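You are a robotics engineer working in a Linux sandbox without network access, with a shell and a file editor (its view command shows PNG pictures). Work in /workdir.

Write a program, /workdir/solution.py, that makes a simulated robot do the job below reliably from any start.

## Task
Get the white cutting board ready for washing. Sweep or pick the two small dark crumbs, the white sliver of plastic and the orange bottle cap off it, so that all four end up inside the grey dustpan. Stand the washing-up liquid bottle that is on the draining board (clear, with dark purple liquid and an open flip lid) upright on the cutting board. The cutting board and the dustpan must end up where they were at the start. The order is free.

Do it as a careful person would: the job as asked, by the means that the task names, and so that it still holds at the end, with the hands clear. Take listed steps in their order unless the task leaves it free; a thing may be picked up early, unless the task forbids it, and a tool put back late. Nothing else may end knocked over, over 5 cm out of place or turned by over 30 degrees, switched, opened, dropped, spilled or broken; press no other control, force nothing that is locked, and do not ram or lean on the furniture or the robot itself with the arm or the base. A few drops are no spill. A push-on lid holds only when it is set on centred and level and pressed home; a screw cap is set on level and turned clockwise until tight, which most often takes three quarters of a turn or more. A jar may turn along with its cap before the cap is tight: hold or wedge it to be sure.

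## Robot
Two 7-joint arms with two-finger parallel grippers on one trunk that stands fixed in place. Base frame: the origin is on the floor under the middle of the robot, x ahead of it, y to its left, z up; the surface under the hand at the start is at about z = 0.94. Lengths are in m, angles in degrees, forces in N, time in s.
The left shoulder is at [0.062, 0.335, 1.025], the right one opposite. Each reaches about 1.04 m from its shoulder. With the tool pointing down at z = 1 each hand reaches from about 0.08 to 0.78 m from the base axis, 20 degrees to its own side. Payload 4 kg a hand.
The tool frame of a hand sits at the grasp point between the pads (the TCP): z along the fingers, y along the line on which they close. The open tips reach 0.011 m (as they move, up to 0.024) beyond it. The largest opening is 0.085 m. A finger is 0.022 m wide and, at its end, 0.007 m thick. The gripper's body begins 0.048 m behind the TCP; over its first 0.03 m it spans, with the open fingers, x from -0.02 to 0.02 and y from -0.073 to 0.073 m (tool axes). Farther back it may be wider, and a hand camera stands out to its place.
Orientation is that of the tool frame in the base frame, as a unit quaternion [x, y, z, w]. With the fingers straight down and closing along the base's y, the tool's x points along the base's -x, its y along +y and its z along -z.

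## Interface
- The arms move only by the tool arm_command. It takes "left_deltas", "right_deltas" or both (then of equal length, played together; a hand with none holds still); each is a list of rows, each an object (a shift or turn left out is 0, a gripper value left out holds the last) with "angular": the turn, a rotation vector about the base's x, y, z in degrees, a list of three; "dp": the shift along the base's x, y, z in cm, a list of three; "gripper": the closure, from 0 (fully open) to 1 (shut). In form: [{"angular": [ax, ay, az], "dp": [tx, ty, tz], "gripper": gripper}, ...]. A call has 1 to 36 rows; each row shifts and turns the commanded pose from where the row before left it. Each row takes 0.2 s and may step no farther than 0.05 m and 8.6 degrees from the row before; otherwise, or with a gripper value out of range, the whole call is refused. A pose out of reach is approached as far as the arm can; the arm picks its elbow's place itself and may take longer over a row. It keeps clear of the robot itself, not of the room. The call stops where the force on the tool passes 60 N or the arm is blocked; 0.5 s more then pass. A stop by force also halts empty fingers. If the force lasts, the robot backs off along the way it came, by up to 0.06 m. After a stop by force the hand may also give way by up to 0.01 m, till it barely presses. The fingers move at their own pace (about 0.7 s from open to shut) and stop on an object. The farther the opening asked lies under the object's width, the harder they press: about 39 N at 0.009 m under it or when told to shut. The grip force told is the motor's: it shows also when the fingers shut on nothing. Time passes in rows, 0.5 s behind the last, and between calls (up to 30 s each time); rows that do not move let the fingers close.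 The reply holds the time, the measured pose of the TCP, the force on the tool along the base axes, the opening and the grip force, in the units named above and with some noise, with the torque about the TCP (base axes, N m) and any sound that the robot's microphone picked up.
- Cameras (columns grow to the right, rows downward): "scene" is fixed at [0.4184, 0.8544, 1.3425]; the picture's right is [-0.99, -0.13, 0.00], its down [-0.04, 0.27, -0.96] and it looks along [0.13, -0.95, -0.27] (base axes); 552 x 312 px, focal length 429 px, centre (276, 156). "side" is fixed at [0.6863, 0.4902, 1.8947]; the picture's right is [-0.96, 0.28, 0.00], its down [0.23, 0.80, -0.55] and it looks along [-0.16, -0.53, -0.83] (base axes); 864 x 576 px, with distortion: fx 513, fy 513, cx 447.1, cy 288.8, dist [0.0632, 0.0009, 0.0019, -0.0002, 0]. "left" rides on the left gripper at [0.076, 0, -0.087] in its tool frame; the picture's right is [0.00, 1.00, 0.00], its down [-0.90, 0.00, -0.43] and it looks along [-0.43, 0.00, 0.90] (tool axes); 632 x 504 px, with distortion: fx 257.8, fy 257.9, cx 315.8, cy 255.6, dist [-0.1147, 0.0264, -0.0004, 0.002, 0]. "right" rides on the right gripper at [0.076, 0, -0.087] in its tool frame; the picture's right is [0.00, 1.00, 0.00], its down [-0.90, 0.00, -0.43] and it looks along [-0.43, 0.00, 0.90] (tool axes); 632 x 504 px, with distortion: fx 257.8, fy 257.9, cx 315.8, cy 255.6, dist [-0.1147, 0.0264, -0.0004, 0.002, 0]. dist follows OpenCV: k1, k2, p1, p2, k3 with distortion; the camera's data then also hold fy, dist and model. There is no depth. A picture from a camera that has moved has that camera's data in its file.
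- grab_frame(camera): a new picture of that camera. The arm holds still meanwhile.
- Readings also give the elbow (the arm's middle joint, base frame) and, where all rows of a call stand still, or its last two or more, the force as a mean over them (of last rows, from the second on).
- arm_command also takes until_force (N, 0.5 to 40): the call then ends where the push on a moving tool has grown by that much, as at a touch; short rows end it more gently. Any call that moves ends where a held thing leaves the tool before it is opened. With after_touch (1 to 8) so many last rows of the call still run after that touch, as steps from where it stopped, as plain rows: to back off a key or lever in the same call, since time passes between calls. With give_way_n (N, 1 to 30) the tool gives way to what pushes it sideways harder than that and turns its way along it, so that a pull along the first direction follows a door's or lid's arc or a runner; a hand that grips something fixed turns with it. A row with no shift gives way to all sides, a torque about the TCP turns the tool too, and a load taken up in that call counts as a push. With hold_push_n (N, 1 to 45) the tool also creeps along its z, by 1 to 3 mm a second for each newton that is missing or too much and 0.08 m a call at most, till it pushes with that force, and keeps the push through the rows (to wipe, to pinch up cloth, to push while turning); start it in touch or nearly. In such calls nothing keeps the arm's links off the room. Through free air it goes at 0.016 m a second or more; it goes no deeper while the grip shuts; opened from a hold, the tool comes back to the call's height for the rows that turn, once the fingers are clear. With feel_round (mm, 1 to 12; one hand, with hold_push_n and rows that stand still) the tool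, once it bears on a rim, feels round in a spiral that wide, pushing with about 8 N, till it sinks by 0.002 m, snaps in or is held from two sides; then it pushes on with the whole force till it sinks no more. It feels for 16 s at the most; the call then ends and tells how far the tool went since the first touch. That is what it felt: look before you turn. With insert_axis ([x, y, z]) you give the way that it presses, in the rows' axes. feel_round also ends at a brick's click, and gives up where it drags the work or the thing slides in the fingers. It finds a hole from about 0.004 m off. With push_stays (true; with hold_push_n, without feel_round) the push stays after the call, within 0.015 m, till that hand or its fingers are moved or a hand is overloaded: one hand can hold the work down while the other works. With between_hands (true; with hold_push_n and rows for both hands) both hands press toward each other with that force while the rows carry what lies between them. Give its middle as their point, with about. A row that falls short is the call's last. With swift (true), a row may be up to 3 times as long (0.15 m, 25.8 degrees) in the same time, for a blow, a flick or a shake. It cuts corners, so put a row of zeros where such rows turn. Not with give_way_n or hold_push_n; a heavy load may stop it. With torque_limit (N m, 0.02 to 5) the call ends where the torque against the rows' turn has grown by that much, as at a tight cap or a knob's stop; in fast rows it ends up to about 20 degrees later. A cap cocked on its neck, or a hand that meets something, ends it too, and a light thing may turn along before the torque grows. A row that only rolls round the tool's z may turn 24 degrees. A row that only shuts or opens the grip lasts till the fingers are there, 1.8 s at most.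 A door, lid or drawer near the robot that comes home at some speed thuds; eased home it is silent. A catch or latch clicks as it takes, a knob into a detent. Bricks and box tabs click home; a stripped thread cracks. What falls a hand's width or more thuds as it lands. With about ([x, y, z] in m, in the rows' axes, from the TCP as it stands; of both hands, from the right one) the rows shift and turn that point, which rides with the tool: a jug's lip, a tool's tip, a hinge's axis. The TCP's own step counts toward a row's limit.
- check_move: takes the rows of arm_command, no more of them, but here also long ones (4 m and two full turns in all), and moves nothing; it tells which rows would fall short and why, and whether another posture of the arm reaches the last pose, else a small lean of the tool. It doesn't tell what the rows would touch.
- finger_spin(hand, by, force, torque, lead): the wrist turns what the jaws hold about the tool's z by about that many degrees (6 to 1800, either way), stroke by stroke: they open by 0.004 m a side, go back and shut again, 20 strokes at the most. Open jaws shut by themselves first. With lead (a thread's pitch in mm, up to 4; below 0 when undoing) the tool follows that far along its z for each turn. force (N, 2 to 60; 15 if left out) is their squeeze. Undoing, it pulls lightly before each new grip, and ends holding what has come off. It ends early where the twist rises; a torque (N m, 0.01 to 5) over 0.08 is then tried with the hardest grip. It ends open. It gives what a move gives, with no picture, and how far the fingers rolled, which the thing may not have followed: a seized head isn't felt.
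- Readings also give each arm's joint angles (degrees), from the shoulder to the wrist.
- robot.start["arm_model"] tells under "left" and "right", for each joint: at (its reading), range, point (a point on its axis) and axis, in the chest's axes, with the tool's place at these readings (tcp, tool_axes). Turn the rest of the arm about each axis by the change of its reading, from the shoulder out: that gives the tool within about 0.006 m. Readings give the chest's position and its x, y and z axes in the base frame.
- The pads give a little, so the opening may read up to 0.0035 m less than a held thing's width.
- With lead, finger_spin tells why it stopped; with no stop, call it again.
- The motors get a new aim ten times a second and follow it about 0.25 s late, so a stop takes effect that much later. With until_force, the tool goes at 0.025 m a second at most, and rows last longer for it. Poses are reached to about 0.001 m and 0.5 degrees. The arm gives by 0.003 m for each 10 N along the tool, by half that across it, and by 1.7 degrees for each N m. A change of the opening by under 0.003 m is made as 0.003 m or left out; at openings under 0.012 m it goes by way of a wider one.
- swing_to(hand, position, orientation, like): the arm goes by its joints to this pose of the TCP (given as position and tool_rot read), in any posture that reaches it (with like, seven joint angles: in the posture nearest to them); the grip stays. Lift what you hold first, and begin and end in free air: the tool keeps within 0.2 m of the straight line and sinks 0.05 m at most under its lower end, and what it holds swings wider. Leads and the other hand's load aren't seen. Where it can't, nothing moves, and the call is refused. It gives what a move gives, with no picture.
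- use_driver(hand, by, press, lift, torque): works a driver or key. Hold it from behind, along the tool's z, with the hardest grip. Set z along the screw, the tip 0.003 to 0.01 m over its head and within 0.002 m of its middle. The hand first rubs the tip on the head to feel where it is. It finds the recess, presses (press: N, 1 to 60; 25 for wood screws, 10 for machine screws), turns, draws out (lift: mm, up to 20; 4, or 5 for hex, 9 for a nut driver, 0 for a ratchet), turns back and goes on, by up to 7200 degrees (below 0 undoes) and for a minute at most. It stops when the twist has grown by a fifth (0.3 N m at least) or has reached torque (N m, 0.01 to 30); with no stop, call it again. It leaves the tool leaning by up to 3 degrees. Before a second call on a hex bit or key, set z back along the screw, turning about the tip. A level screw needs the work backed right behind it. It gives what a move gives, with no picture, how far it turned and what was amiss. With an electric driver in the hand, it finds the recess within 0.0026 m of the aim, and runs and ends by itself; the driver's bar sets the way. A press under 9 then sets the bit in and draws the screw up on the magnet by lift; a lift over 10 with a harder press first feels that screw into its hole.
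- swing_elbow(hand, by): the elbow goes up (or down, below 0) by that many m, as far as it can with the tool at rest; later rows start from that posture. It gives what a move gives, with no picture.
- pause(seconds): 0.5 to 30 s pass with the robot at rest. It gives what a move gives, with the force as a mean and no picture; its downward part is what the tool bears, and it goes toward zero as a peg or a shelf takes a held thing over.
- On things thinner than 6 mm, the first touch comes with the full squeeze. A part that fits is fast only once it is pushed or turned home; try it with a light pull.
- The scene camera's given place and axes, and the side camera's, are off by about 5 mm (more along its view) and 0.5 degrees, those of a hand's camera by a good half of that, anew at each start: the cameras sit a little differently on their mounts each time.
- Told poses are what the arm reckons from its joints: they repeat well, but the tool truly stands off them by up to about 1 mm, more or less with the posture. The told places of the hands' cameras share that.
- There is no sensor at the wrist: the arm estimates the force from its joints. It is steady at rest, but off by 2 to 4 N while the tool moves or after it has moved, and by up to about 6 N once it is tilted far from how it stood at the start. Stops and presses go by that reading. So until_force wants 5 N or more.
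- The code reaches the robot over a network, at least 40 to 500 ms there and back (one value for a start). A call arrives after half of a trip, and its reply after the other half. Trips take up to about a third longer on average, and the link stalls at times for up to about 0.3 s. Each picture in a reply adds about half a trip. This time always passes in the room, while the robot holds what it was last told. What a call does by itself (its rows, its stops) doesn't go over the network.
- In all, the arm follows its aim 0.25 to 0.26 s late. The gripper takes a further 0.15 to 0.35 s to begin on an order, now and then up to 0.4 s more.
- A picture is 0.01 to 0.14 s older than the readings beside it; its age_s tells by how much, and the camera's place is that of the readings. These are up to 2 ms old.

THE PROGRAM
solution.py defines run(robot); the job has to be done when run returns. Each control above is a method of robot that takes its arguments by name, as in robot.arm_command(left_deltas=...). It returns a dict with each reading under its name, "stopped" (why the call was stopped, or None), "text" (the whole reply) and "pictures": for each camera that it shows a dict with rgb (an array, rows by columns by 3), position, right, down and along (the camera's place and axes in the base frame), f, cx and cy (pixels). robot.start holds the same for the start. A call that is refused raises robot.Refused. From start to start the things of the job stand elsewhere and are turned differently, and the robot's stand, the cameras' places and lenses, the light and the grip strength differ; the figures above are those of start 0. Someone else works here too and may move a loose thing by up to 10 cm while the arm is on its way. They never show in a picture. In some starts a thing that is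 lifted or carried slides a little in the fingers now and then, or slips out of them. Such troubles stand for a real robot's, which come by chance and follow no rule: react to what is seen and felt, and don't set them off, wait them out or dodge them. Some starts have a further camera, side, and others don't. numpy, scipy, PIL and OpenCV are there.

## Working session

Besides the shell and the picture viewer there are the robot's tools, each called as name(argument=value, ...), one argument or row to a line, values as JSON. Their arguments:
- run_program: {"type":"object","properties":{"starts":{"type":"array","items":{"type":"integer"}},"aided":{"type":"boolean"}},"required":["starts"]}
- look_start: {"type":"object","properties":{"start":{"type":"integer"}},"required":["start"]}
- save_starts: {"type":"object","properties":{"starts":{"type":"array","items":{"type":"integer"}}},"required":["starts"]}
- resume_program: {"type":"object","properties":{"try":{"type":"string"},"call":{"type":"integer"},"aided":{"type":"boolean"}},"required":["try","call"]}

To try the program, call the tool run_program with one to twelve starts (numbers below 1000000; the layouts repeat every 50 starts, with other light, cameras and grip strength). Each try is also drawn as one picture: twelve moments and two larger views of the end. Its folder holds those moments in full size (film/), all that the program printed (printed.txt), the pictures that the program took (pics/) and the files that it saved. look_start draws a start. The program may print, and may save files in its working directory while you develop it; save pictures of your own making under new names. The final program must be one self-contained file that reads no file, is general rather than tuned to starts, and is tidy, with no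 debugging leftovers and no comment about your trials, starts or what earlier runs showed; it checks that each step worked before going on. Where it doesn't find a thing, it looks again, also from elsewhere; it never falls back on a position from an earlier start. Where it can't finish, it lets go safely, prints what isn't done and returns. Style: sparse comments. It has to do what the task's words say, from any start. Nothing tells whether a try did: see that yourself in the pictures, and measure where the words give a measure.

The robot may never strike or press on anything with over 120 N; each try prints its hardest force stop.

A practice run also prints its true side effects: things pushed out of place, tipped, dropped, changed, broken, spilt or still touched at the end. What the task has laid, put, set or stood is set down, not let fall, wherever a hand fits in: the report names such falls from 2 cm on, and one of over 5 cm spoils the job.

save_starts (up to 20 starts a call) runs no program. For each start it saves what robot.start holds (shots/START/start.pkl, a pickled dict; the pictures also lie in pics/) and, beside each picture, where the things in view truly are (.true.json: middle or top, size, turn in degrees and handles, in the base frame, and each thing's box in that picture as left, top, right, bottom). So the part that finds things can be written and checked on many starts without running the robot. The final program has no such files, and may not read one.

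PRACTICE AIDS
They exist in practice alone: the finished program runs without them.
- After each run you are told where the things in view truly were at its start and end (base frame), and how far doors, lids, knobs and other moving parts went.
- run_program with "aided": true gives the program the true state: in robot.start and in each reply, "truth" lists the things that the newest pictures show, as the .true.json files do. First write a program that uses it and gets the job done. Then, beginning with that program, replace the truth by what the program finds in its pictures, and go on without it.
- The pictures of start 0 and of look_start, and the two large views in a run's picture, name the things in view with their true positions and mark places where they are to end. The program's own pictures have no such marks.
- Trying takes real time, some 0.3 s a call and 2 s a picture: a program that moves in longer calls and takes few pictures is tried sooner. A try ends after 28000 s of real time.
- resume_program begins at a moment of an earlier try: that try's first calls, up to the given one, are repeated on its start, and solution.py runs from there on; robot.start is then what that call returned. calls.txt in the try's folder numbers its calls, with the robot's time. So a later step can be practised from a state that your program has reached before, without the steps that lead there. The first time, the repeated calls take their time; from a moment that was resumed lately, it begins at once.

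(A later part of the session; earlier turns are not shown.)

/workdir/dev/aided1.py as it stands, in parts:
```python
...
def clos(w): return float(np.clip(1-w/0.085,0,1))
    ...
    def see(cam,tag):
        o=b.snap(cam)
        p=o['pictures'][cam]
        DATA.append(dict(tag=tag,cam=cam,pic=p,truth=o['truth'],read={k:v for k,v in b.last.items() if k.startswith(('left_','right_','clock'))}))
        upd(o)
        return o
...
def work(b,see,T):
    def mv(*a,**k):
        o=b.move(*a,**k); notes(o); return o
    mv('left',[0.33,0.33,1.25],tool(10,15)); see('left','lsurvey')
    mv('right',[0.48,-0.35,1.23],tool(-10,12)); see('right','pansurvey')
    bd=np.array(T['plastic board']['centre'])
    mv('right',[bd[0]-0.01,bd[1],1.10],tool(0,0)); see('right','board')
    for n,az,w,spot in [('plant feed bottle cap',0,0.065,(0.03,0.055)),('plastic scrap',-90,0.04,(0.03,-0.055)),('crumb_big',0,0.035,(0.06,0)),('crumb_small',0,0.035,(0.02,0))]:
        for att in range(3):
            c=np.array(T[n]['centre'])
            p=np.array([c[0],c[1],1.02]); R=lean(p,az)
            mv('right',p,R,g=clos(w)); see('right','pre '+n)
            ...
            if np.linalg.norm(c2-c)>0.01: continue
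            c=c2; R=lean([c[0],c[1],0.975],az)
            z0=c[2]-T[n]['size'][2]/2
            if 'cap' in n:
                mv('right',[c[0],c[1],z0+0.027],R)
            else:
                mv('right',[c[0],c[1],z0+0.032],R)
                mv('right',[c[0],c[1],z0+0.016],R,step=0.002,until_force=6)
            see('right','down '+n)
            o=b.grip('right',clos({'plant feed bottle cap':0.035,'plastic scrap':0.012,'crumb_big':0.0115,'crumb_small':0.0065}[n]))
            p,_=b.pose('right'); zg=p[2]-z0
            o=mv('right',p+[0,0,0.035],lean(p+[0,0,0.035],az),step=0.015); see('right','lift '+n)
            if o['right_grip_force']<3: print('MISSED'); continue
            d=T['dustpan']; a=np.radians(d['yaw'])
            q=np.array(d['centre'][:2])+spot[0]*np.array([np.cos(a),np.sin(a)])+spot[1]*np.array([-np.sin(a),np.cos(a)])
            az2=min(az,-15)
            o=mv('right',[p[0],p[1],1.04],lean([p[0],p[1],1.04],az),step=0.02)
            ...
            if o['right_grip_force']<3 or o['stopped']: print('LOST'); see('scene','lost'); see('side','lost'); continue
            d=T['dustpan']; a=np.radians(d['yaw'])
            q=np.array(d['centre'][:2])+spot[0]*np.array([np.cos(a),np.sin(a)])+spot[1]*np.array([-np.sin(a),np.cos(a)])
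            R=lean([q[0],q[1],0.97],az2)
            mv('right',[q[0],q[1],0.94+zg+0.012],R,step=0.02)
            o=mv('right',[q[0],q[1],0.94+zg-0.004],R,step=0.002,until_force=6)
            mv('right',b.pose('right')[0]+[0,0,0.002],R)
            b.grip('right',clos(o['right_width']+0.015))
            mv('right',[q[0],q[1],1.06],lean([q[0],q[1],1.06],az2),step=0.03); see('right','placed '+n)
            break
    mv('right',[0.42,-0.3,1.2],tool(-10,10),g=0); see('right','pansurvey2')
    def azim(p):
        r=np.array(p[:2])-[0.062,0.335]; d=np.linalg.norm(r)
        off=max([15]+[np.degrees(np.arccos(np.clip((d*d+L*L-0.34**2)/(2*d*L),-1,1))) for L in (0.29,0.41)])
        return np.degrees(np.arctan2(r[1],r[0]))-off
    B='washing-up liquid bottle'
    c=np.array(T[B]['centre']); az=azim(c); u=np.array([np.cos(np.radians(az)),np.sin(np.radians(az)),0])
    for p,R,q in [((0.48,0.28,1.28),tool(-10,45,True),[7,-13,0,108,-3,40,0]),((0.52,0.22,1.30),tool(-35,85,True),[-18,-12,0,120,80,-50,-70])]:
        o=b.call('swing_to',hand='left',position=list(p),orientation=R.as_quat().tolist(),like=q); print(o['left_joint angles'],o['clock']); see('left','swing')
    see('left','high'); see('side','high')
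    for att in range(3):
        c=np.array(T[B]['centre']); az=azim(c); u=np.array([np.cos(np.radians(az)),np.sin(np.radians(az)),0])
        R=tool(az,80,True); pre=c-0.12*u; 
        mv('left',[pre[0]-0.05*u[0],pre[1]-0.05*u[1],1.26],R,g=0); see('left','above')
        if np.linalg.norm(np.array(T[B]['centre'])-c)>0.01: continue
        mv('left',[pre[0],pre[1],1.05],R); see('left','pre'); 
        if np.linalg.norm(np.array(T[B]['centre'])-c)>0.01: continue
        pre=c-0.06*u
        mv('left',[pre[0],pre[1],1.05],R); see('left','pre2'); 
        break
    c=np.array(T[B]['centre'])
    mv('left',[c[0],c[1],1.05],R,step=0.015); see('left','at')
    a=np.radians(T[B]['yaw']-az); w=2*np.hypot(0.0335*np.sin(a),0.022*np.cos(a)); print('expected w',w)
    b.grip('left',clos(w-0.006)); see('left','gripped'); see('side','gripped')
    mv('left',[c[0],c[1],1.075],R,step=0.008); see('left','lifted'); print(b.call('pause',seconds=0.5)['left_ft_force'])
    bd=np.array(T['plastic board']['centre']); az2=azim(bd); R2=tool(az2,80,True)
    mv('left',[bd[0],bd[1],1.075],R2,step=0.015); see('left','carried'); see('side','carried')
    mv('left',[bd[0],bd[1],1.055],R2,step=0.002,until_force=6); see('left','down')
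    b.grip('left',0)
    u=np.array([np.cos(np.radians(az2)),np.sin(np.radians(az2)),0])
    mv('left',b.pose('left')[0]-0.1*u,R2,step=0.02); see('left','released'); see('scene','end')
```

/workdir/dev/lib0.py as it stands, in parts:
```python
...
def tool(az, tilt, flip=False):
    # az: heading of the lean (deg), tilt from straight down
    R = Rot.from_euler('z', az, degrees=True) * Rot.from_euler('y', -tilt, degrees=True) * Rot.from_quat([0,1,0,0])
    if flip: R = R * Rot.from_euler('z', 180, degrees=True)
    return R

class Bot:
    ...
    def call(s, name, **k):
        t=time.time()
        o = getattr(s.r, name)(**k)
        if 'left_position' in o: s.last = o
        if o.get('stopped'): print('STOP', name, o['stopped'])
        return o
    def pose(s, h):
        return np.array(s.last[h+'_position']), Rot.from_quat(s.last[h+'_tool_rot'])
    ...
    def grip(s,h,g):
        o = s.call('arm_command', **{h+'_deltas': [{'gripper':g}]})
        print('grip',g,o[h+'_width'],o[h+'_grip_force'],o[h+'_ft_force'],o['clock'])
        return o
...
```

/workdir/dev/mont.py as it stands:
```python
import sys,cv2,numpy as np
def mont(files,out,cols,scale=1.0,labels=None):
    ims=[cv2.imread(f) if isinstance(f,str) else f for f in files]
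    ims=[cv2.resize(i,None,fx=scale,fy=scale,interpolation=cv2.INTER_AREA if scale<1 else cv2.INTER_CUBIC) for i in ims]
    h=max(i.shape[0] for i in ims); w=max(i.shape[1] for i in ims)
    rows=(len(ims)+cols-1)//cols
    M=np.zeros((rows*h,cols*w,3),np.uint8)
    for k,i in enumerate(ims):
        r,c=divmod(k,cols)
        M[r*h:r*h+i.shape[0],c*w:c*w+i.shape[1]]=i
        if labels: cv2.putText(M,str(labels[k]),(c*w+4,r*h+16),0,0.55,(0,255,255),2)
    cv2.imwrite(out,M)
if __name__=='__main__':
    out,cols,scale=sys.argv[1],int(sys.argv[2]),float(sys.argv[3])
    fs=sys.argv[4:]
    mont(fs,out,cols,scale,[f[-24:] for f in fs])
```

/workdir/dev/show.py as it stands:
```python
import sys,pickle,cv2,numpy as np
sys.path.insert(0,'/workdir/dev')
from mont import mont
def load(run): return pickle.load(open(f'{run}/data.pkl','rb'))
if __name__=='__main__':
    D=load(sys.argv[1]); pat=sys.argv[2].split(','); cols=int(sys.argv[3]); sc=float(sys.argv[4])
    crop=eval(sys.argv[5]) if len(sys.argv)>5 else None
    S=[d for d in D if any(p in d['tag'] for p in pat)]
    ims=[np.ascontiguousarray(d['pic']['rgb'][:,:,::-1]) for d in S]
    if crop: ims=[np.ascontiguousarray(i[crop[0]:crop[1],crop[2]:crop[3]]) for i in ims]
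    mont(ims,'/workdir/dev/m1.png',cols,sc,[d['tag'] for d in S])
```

```bash
cd /workdir; python3 - <<'E'
s=open('/workdir/dev/aided1.py').read()
s=s.replace("see('left','lsurvey')","see('left','lsurvey'); mv('left',[0.24,0.56,1.25],tool(65,0))")
i=s.index("    def azim(p)")
s=s[:i]+'''    B='washing-up liquid bottle'
    c=np.array(T[B]['centre'])
    h='left' if np.hypot(c[0]-0.062,c[1]-0.335)>0.56 else 'right'; sg=1 if h=='left' else -1
    print('BOTTLE with',h)
    def azim(p):
        r=np.array(p[:2])-[0.062,0.335*sg]; d=np.linalg.norm(r)
        off=max([15]+[np.degrees(np.arccos(np.clip((d*d+L*L-0.34**2)/(2*d*L),-1,1))) for L in (0.29,0.41)])
        return np.degrees(np.arctan2(r[1],r[0]))-off*sg
    if h=='left': mv('left',[0.33,0.33,1.25],tool(10,15))
    for p,R,q in [((0.54,0.22*sg,1.30),tool(-10*sg,70,True),[17,-15,0,110,22,17,-24]),((0.56,0.18*sg,1.30),tool(-38*sg,85,True),[-9,-4,0,116,77,-49,-65])]:
        o=b.call('swing_to',hand=h,position=list(p),orientation=R.as_quat().tolist(),like=q); print(o[h+'_joint angles'],o['clock'])
    see(h,'high'); see('scene','high')
    for att in range(3):
        c=np.array(T[B]['centre']); az=azim(c); u=np.array([np.cos(np.radians(az)),np.sin(np.radians(az)),0])
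        R=tool(az,80,True); pre=c-0.17*u; 
        mv(h,[pre[0],pre[1],1.26],R,g=0); see(h,'above')
        if np.linalg.norm(np.array(T[B]['centre'])-c)>0.01: continue
        pre=c-0.12*u
        mv(h,[pre[0],pre[1],1.05],R); see(h,'pre'); 
        if np.linalg.norm(np.array(T[B]['centre'])-c)>0.01: continue
        pre=c-0.06*u
        mv(h,[pre[0],pre[1],1.05],R); see(h,'pre2'); 
        break
    c=np.array(T[B]['centre'])
    mv(h,[c[0],c[1],1.05],R,step=0.015); see(h,'at')
    a=np.radians(T[B]['yaw']-az); w=2*np.hypot(0.0335*np.sin(a),0.022*np.cos(a)); print('expected w',w)
    b.grip(h,clos(w-0.008)); see(h,'gripped'); see('scene','gripped')
    mv(h,[c[0],c[1],1.072],R,step=0.008); see(h,'lifted'); print(b.call('pause',seconds=0.5)[h+'_ft_force'])
    bd=np.array(T['plastic board']['centre']); az2=azim(bd); R2=tool(az2,80,True)
    mv(h,[bd[0],bd[1],1.072],R2,step=0.015); see(h,'carried'); see('scene','carried')
    mv(h,[bd[0],bd[1],1.055],R2,step=0.002,until_force=6); see(h,'down')
    b.grip(h,0)
    u=np.array([np.cos(np.radians(az2)),np.sin(np.radians(az2)),0])
    mv(h,b.pose(h)[0]-0.1*u,R2,step=0.02); see(h,'released'); see('scene','end')
'''
s=s.replace("see('right','down '+n)","pass").replace("; see('right','placed '+n)","")
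open('/workdir/dev/aided1.py','w').write(s)
E
cat dev/lib0.py dev/aided1.py > solution.py
```

```text
(no output)
```

run_program(
  starts=[1,5,14,29],
  aided=true,
)

```text
start 1: the program ran to its end; ended at 133 s after 96 calls; force stops 0; side effects: none; picture: runs/007_start1/film.png
truly, at the start (base frame, m): crumb middle [0.533, 0.14, 0.954], turned -90.0 degrees; dustpan middle [0.552, -0.321, 0.972], turned 3.0 degrees; crumb middle [0.511, 0.08, 0.954], turned -90.0 degrees; plastic scrap middle [0.52, 0.0, 0.955], turned -90.0 degrees; plant feed bottle cap middle [0.61, 0.11, 0.963], turned -90.0 degrees; washing-up liquid bottle middle [0.716, 0.248, 1.041], turned 64.0 degrees; plastic board middle [0.55, 0.08, 0.945], turned -90.0 degrees; washing-up liquid bottle cap middle [0.716, 0.248, 1.143], turned 64.0 degrees; washing-up liquid bottle flip lid middle [0.742, 0.235, 1.146], turned to 176.0 degrees (shut 0.0, open 185.0)
truly, at the end (base frame, m): crumb middle [0.611, -0.319, 0.947], turned -105.0 degrees; dustpan middle [0.552, -0.321, 0.972], turned 3.0 degrees; crumb middle [0.572, -0.32, 0.946], turned -107.0 degrees; plastic scrap middle [0.585, -0.374, 0.948], turned -90.0 degrees; plant feed bottle cap middle [0.572, -0.261, 0.956], turned -118.0 degrees; washing-up liquid bottle middle [0.55, 0.08, 1.052], turned 31.0 degrees; plastic board middle [0.55, 0.08, 0.945], turned -90.0 degrees; washing-up liquid bottle cap middle [0.55, 0.08, 1.154], turned 31.0 degrees; washing-up liquid bottle flip lid middle [0.564, 0.055, 1.157], turned to 176.1 degrees (shut 0.0, open 185.0); sponge middle [0.76, 0.08, 0.956]
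truly, parts that move: washing-up liquid bottle flip lid turns from 0 (shut) to 185 (open) degrees: 176 at the start, 176 to 176.1 on the way, 176.1 at the end; kitchen light switch turns from -5 (shut) to 5 (open) degrees: 5 at the start, 5 to 5 on the way, 5 at the end; tap lever turns from 0 (shut) to 26 (open) degrees: -0 at the start, -0 to -0 on the way, -0 at the end; tap spout turns from -75 (shut) to 75 (open) degrees: -27.8 at the start, -27.8 to -27.8 on the way, -27.8 at the end

start 5: the program ran to its end; ended at 131 s after 95 calls; force stops 0; side effects: none; picture: runs/007_start5/film.png
truly, at the start (base frame, m): crumb middle [0.482, 0.09, 0.954], turned -90.0 degrees; dustpan middle [0.683, -0.381, 0.972], turned 92.0 degrees; crumb middle [0.461, 0.03, 0.954], turned -90.0 degrees; plastic scrap middle [0.469, -0.05, 0.955], turned -90.0 degrees; plant feed bottle cap middle [0.56, 0.06, 0.963], turned -90.0 degrees; washing-up liquid bottle middle [0.382, 0.318, 1.041], turned -66.0 degrees; plastic board middle [0.5, 0.03, 0.945], turned -90.0 degrees; washing-up liquid bottle flip lid middle [0.356, 0.306, 1.146], turned to 176.0 degrees (shut 0.0, open 185.0); washing-up liquid bottle cap middle [0.382, 0.318, 1.143], turned -66.0 degrees; sponge middle [0.71, 0.03, 0.956]
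truly, at the end (base frame, m): crumb middle [0.68, -0.322, 0.947], turned -105.0 degrees; dustpan middle [0.683, -0.381, 0.972], turned 92.0 degrees; crumb middle [0.683, -0.362, 0.946], turned -106.0 degrees; plastic scrap middle [0.738, -0.349, 0.948], turned -90.0 degrees; plant feed bottle cap middle [0.628, -0.354, 0.956], turned -105.0 degrees; washing-up liquid bottle middle [0.501, 0.03, 1.052], turned -79.0 degrees; plastic board middle [0.5, 0.03, 0.945], turned -90.0 degrees; washing-up liquid bottle flip lid middle [0.473, 0.025, 1.157], turned to 176.1 degrees (shut 0.0, open 185.0); washing-up liquid bottle cap middle [0.501, 0.03, 1.154], turned -79.0 degrees; sponge middle [0.71, 0.03, 0.956]
truly, parts that move: washing-up liquid bottle flip lid turns from 0 (shut) to 185 (open) degrees: 176 at the start, 176 to 176.1 on the way, 176.1 at the end; kitchen light switch turns from -5 (shut) to 5 (open) degrees: 5 at the start, 5 to 5 on the way, 5 at the end; tap spout turns from -75 (shut) to 75 (open) degrees: -27.8 at the start, -27.8 to -27.8 on the way, -27.8 at the end

start 14: the program ran to its end; ended at 144 s after 104 calls; force stops 0; side effects: soap tipped; board was pushed out of place; soap flip was changed; soap/cap is still touched; soap flip is still touched; picture: runs/007_start14/film.png
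truly, at the start (base frame, m): crumb middle [0.482, 0.09, 0.954], turned -90.0 degrees; dustpan middle [0.554, -0.28, 0.972], turned 171.0 degrees; crumb middle [0.461, 0.03, 0.954], turned -90.0 degrees; plastic scrap middle [0.469, -0.05, 0.955], turned -90.0 degrees; plant feed bottle cap middle [0.56, 0.06, 0.963], turned -90.0 degrees; washing-up liquid bottle middle [0.854, 0.218, 1.041], turned 20.0 degrees; plastic board middle [0.5, 0.03, 0.945], turned -90.0 degrees; sponge middle [0.71, 0.03, 0.956]
truly, at the end (base frame, m): crumb middle [0.493, -0.276, 0.947], turned -103.0 degrees; dustpan middle [0.553, -0.283, 0.972], turned 174.0 degrees; crumb middle [0.532, -0.281, 0.946], turned -105.0 degrees; plastic scrap middle [0.529, -0.226, 0.948], turned -89.0 degrees; plant feed bottle cap middle [0.517, -0.334, 0.956], turned -104.0 degrees; washing-up liquid bottle middle [0.509, 0.082, 1.027], turned -105.0 degrees; plastic board middle [0.436, 0.006, 0.945], turned -90.0 degrees; washing-up liquid bottle cap middle [0.448, 0.119, 1.099], turned -105.0 degrees; washing-up liquid bottle flip lid middle [0.419, 0.124, 1.092], turned to 126.8 degrees (shut 0.0, open 185.0); sponge middle [0.71, 0.03, 0.956]
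truly, parts that move: washing-up liquid bottle flip lid turns from 0 (shut) to 185 (open) degrees: 176 at the start, 126.8 to 176.1 on the way, 126.8 at the end; kitchen light switch turns from -5 (shut) to 5 (open) degrees: 5 at the start, 5 to 5 on the way, 5 at the end; tap lever turns from 0 (shut) to 26 (open) degrees: -0 at the start, -0 to -0 on the way, -0 at the end; tap spout turns from -75 (shut) to 75 (open) degrees: -27.8 at the start, -27.8 to -27.8 on the way, -27.8 at the end

start 29: the program ran to its end; ended at 139 s after 96 calls; force stops 0; side effects: none; picture: runs/007_start29/film.png
truly, at the start (base frame, m): crumb middle [0.532, 0.09, 0.954], turned -90.0 degrees; dustpan middle [0.674, -0.355, 0.972], turned -99.0 degrees; crumb middle [0.511, 0.03, 0.954], turned -90.0 degrees; plastic scrap middle [0.519, -0.05, 0.955], turned -90.0 degrees; plant feed bottle cap middle [0.61, 0.06, 0.963], turned -90.0 degrees; washing-up liquid bottle middle [0.85, 0.155, 1.041], turned 27.0 degrees; plastic board middle [0.55, 0.03, 0.945], turned -90.0 degrees
truly, at the end (base frame, m): crumb middle [0.664, -0.416, 0.947], turned -106.0 degrees; dustpan middle [0.674, -0.355, 0.972], turned -99.0 degrees; plastic scrap middle [0.615, -0.375, 0.948], turned -89.0 degrees; plant feed bottle cap middle [0.722, -0.393, 0.956], turned -106.0 degrees; washing-up liquid bottle middle [0.55, 0.029, 1.052], turned -13.0 degrees; plastic board middle [0.55, 0.03, 0.945], turned -90.0 degrees; washing-up liquid bottle cap middle [0.55, 0.029, 1.154], turned -13.0 degrees; washing-up liquid bottle flip lid middle [0.544, 0.001, 1.157], turned to 176.1 degrees (shut 0.0, open 185.0); sponge middle [0.76, 0.03, 0.956]
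truly, parts that move: washing-up liquid bottle flip lid turns from 0 (shut) to 185 (open) degrees: 176 at the start, 176 to 176.1 on the way, 176.1 at the end; kitchen light switch turns from -5 (shut) to 5 (open) degrees: 5 at the start, 5 to 5 on the way, 5 at the end; tap lever turns from 0 (shut) to 26 (open) degrees: -0 at the start, -0 to -0 on the way, -0 at the end; tap temperature swivel turns from -45 (shut) to 45 (open) degrees: 0 at the start, 0 to 0 on the way, 0 at the end; tap spout turns from -75 (shut) to 75 (open) degrees: -27.8 at the start, -27.8 to -27.8 on the way, -27.8 at the end
```

```bash
cd /workdir; grep -A60 BOTTLE runs/007_start14/log.txt | sed -e 's/washing-up liquid //' | grep -v 'bottle cap\|flip lid' | cut -c1-190; grep -n 'dustpan\|NOTE\|MISS\|LOST' runs/007*/log.txt | cut -c1-220; for s in 1 5 29; do grep -A60 BOTTLE runs/007_start$s/log.txt | grep 'grip\|expected\| to ' | cut -c1-170 | sed -e 's/to \[[-0-9. ]*\]//' | sed -n '1,2p;5,10p'; done; python3 dev/show.py runs/007_start14 gripped,lifted,carried 3 0.8
```

```text
BOTTLE with left
left to [0.33 0.33 1.25] at [0.3297, 0.3291, 1.2507] err 0.1 [21.0, -14.6, 10.3, 82.5, 7.8, 97.5, 161.3] w 0.0853 F [-0.8, 1.0, -0.4] t 104.3
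[16.1, -15.2, -0.4, 109.6, 21.0, 17.1, -22.5] 114.3
[-3.3, -4.5, 5.2, 116.4, 76.6, -47.7, -64.7] 118.4
left to [0.698  0.2855 1.26  ] at [0.6982, 0.285, 1.2591] err 0.4 [-10.0, 10.7, 2.8, 102.7, 74.7, -37.4, -64.5] w 0.0853 F [-2.3, 2.2, 0.6] t 120.5
left to [0.7439 0.2657 1.05  ] at [0.7427, 0.2656, 1.0506] err 0.6 [-4.1, 34.7, 5.4, 113.5, 39.3, -55.7, -22.0] w 0.0853 F [-1.5, 1.0, 0.0] t 122.6
left to [0.7989 0.2418 1.05  ] at [0.799, 0.2416, 1.0502] err 0.3 [-1.9, 39.2, 3.6, 102.5, 39.2, -48.7, -25.6] w 0.0853 F [-2.2, 1.8, 0.6] t 123.9
left to [0.854 0.218 1.05 ] at [0.8538, 0.2184, 1.0493] err 0.2 [1.2, 44.1, 4.0, 91.1, 39.4, -42.3, -29.7] w 0.0853 F [-1.1, 1.8, 1.0] t 125.6
expected w 0.05604813846214776
grip 0.43472778279826163 0.0483 0.0 [-1.2, 2.2, 1.6] 127.2
left to [0.854 0.218 1.072] at [0.8549, 0.2179, 1.0725] err 0.3 [0.7, 42.0, 3.0, 89.9, 41.7, -39.6, -32.2] w 0.0483 F [-1.1, 2.0, -0.4] t 128.8
[-1.2, 1.9, -0.1]
left to [0.5   0.03  1.072] at [0.5068, 0.0317, 1.0744] err 2.8 [-4.1, 28.4, -6.5, 120.7, 80.7, -69.8, -27.7] w 0.053 F [9.6, 3.6, 2.0] t 137.0
  moved crumb_big [0.494, -0.271, 0.947] -> [0.493, -0.276, 0.947] -103.0 4 t 137.0
  moved crumb_small [0.534, -0.276, 0.946] -> [0.532, -0.281, 0.946] -105.0 3 t 137.0
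  moved plastic scrap [0.533, -0.222, 0.948] -> [0.529, -0.226, 0.948] -89.0 0 t 137.0
  moved bottle [0.852, 0.219, 1.041] -> [0.524, 0.034, 1.041] -78.0 28 t 137.0
  moved plastic board [0.5, 0.03, 0.945] -> [0.436, 0.006, 0.945] -90.0 0 t 137.0
STOP arm_command stopped in row 4 (left hand): the force on the tool changed by as much as was asked; the commanded pose now lies on the row's line, as far along as the tool got
left to [0.5   0.03  1.055] at [0.5074, 0.0312, 1.0744] err 4.5 [-4.1, 28.6, -6.6, 120.5, 80.8, -69.9, -25.8] w 0.052 F [3.9, 2.5, 2.4] t 138.9
grip 0 0.0853 0.5 [-1.7, 2.9, 2.3] 141.3
left to [0.4803 0.1278 1.0752] at [0.4781, 0.1272, 1.0732] err 1.9 [-16.8, 27.0, -1.9, 123.2, 94.7, -80.2, -32.1] w 0.0853 F [-2.6, 2.1, 1.5] t 143.1
  moved bottle [0.525, 0.033, 1.04] -> [0.509, 0.082, 1.027] -104.0 45 t 143.1
runs/007_start1/log.txt:5:  NOTE right hand out of reach, approached as far as the arm can row 12 (row 12: joint 6 at its end (1 is at the shoulder); short by 0.011 m and 1.0 degrees)
runs/007_start14/log.txt:10:MISSED
left  at [0.3287, 0.3316, 1.2499] err 0.3 [21.7, -14.6, 11.1, 82.5, 8.0, 97.8, 161.3] w 0.0853 F [0.5, -0.8, 0.2] t 97.2
left  at [0.5737, 0.3386, 1.261] err 0.4 [-17.3, 3.3, 18.2, 111.4, 89.5, -67.1, -67.8] w 0.0853 F [-0.2, 2.2, 0.1] t 113.8
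left  at [0.7159, 0.2472, 1.0504] err 0.2 [-7.4, 35.1, 6.6, 112.8, 54.6, -62.0, -28.6] w 0.0853 F [-1.7, 3.0, -0.2] t 119.0
expected w 0.06669967917859206
grip 0.30941553907538766 0.064 23.7 [-1.8, 3.2, 2.6] 121.0
left  at [0.7162, 0.2477, 1.0717] err 0.3 [-7.6, 32.5, 6.3, 111.9, 56.2, -59.9, -31.5] w 0.064 F [-1.4, 1.4, -1.8] t 122.3
left  at [0.5489, 0.0794, 1.0714] err 0.2 [-4.5, 28.6, 0.0, 120.0, 78.3, -71.1, -31.0] w 0.064 F [-0.6, 2.8, -0.6] t 127.2
left  at [0.55, 0.0802, 1.0622] err 0.2 [-4.7, 30.1, -0.2, 120.3, 77.6, -71.6, -29.1] w 0.064 F [-1.5, 1.1, 2.2] t 129.5
right  at [0.3489, 0.1509, 1.2602] err 0.4 [17.9, 1.7, -20.6, 113.1, 76.6, -40.7, -63.7] w 0.0853 F [0.9, -6.8, -1.3] t 109.3
right  at [0.3595, 0.2002, 1.0508] err 0.3 [29.8, 31.1, -18.5, 126.3, 37.7, -55.2, -6.5] w 0.0853 F [-0.6, -6.2, -1.2] t 111.9
expected w 0.052729437173257857
grip 0.47377132737343697 0.0476 10.3 [0.0, -6.6, 0.9] 117.0
right  at [0.3823, 0.3179, 1.0722] err 0.2 [39.7, 36.6, -19.3, 105.9, 32.3, -40.4, -9.4] w 0.0476 F [0.9, -4.8, -4.4] t 118.4
right  at [0.4993, 0.0311, 1.0716] err 0.1 [0.2, 30.0, -13.3, 118.5, 75.9, -62.5, -29.4] w 0.0476 F [0.5, -4.8, -4.6] t 125.1
right  at [0.5003, 0.0309, 1.061] err 0.1 [0.2, 31.6, -13.3, 118.9, 75.2, -62.8, -27.3] w 0.0473 F [0.5, -5.9, -0.2] t 127.6
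grip 0 0.0848 0.1 [0.8, -6.0, 0.3] 129.1
left  at [0.3296, 0.3313, 1.25] err 0.1 [19.9, -14.5, 10.0, 82.5, 7.6, 97.6, 162.2] w 0.0853 F [-1.0, -0.4, 0.6] t 101.5
left  at [0.7006, 0.2348, 1.2595] err 0.1 [-4.4, 11.6, 3.7, 101.5, 74.7, -37.0, -64.8] w 0.0853 F [-4.6, -1.0, 2.2] t 118.0
left  at [0.8506, 0.1553, 1.05] err 0.1 [4.0, 44.9, 0.9, 89.3, 39.2, -40.5, -28.0] w 0.0853 F [-4.7, -1.4, 3.3] t 122.9
expected w 0.06036157340722094
grip 0.38398148932681253 0.0596 25.6 [-6.0, -2.2, 2.6] 125.1
left  at [0.85, 0.155, 1.0728] err 0.2 [3.4, 42.6, -0.1, 88.5, 41.6, -37.6, -30.5] w 0.0596 F [-4.7, -2.0, -0.1] t 126.6
left  at [0.5505, 0.0299, 1.0727] err 0.2 [-3.2, 29.8, -7.9, 118.0, 74.5, -64.7, -30.5] w 0.0596 F [-4.7, -2.6, 1.1] t 133.0
left  at [0.5507, 0.0296, 1.0608] err 0.2 [-3.2, 31.4, -8.0, 118.6, 73.5, -65.2, -27.8] w 0.0596 F [-3.8, -0.9, 4.3] t 135.7
```

View /workdir/dev/m1.png

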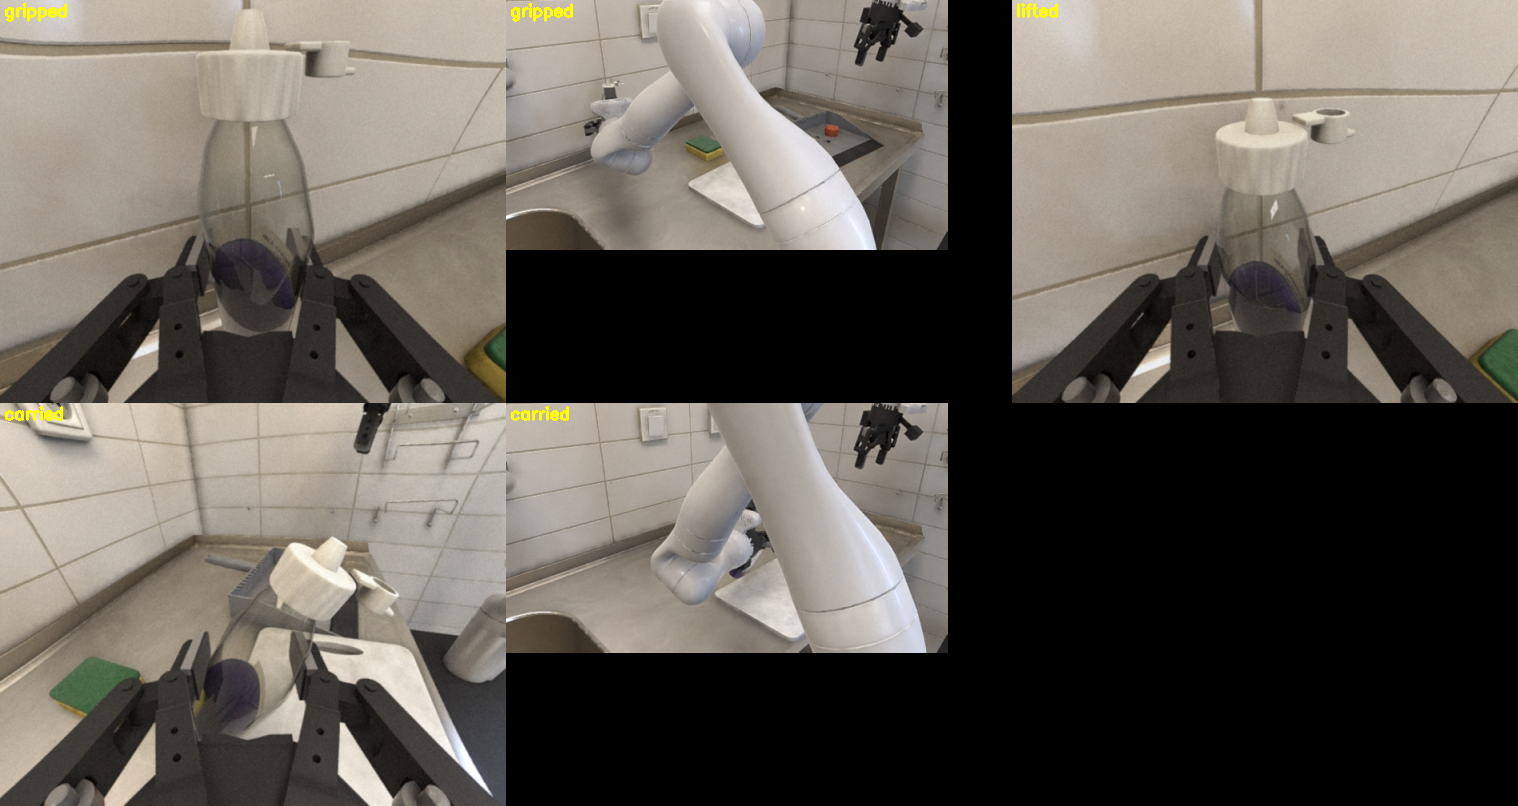

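```bash
cd /workdir; sed -n 4,18p runs/007_start14/log.txt | cut -c1-170;  python3 - <<'E'
s=open('/workdir/dev/aided1.py').read()
s=s.replace("b.grip(h,clos(w-0.008));","b.grip(h,clos(w-0.004)); b.grip(h,1);")
s=s.replace("see('scene','gripped')","pass").replace("; see('scene','carried')","").replace("; see('scene','high')","").replace("; see(h,'down')","").replace("; see(h,'at')","")
open('/workdir/dev/aided1.py','w').write(s)
E
cat dev/lib0.py dev/aided1.py > solution.py
```

```text
right to [0.49 0.03 1.1 ] at [0.4892, 0.0299, 1.0998] err 0.3 [38.6, 36.4, -3.5, 45.3, 2.4, 98.3, 139.1] w 0.0853 F [-1.5, -0.4, 0.8] t 9.6
right to [0.56 0.06 1.02] at [0.5605, 0.0595, 1.0195] err 0.4 [36.6, 49.8, -3.7, 34.4, 2.5, 95.7, 141.5] w 0.0653 F [-0.9, -0.9, 0.5] t 11.6
right to [0.56  0.06  0.978] at [0.5603, 0.0598, 0.9783] err 0.5 [37.2, 49.4, -1.5, 42.6, 0.9, 87.9, 141.5] w 0.0653 F [-1.2, -0.1, 1.9] t 12.8
grip 0.588235294117647 0.0422 39.7 [-1.3, -0.4, 1.8] 14.8
right to [0.5604 0.0596 1.0136] at [0.5602, 0.0601, 1.0134] err 0.4 [37.5, 50.0, -1.5, 35.0, 1.4, 95.2, 141.8] w 0.0422 F [-0.2, 0.5, 0.4] t 16.0
  moved plant feed bottle cap [0.56, 0.06, 0.963] -> [0.56, 0.06, 0.998] -90.0 1 t 16.0
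MISSED
right to [0.56 0.06 1.02] at [0.5599, 0.06, 1.02] err 0.5 [37.3, 50.2, -1.7, 33.5, 1.1, 96.6, 141.4] w 0.0649 F [-1.5, -1.3, -0.3] t 17.6
  moved plant feed bottle cap [0.56, 0.06, 0.998] -> [0.56, 0.061, 0.963] -91.0 0 t 17.6
right to [0.56  0.061 1.02 ] at [0.5601, 0.061, 1.0207] err 0.5 [37.5, 49.6, -1.6, 34.5, 1.5, 95.5, 141.8] w 0.0649 F [-1.2, -1.8, -0.2] t 18.6
right to [0.56  0.061 0.978] at [0.5602, 0.0608, 0.9775] err 0.4 [37.0, 50.1, -2.3, 41.5, 1.5, 88.8, 141.6] w 0.0649 F [-1.5, -0.3, 0.9] t 19.8
grip 0.588235294117647 0.0422 40.4 [-1.4, -0.3, 0.1] 21.8
right to [0.5602 0.0607 1.0125] at [0.5601, 0.0613, 1.012] err 0.6 [37.4, 50.1, -2.1, 35.0, 1.9, 95.1, 141.0] w 0.0422 F [-0.7, 0.6, 0.9] t 23.0
  moved plant feed bottle cap [0.56, 0.061, 0.963] -> [0.56, 0.061, 0.998] -91.0 0 t 23.0
right to [0.5602 0.0607 1.04  ] at [0.5592, 0.0608, 1.0403] err 0.3 [37.3, 50.2, -2.5, 29.8, 1.9, 99.8, 141.6] w 0.0422 F [-1.5, 0.8, -0.6] t 24.3
```

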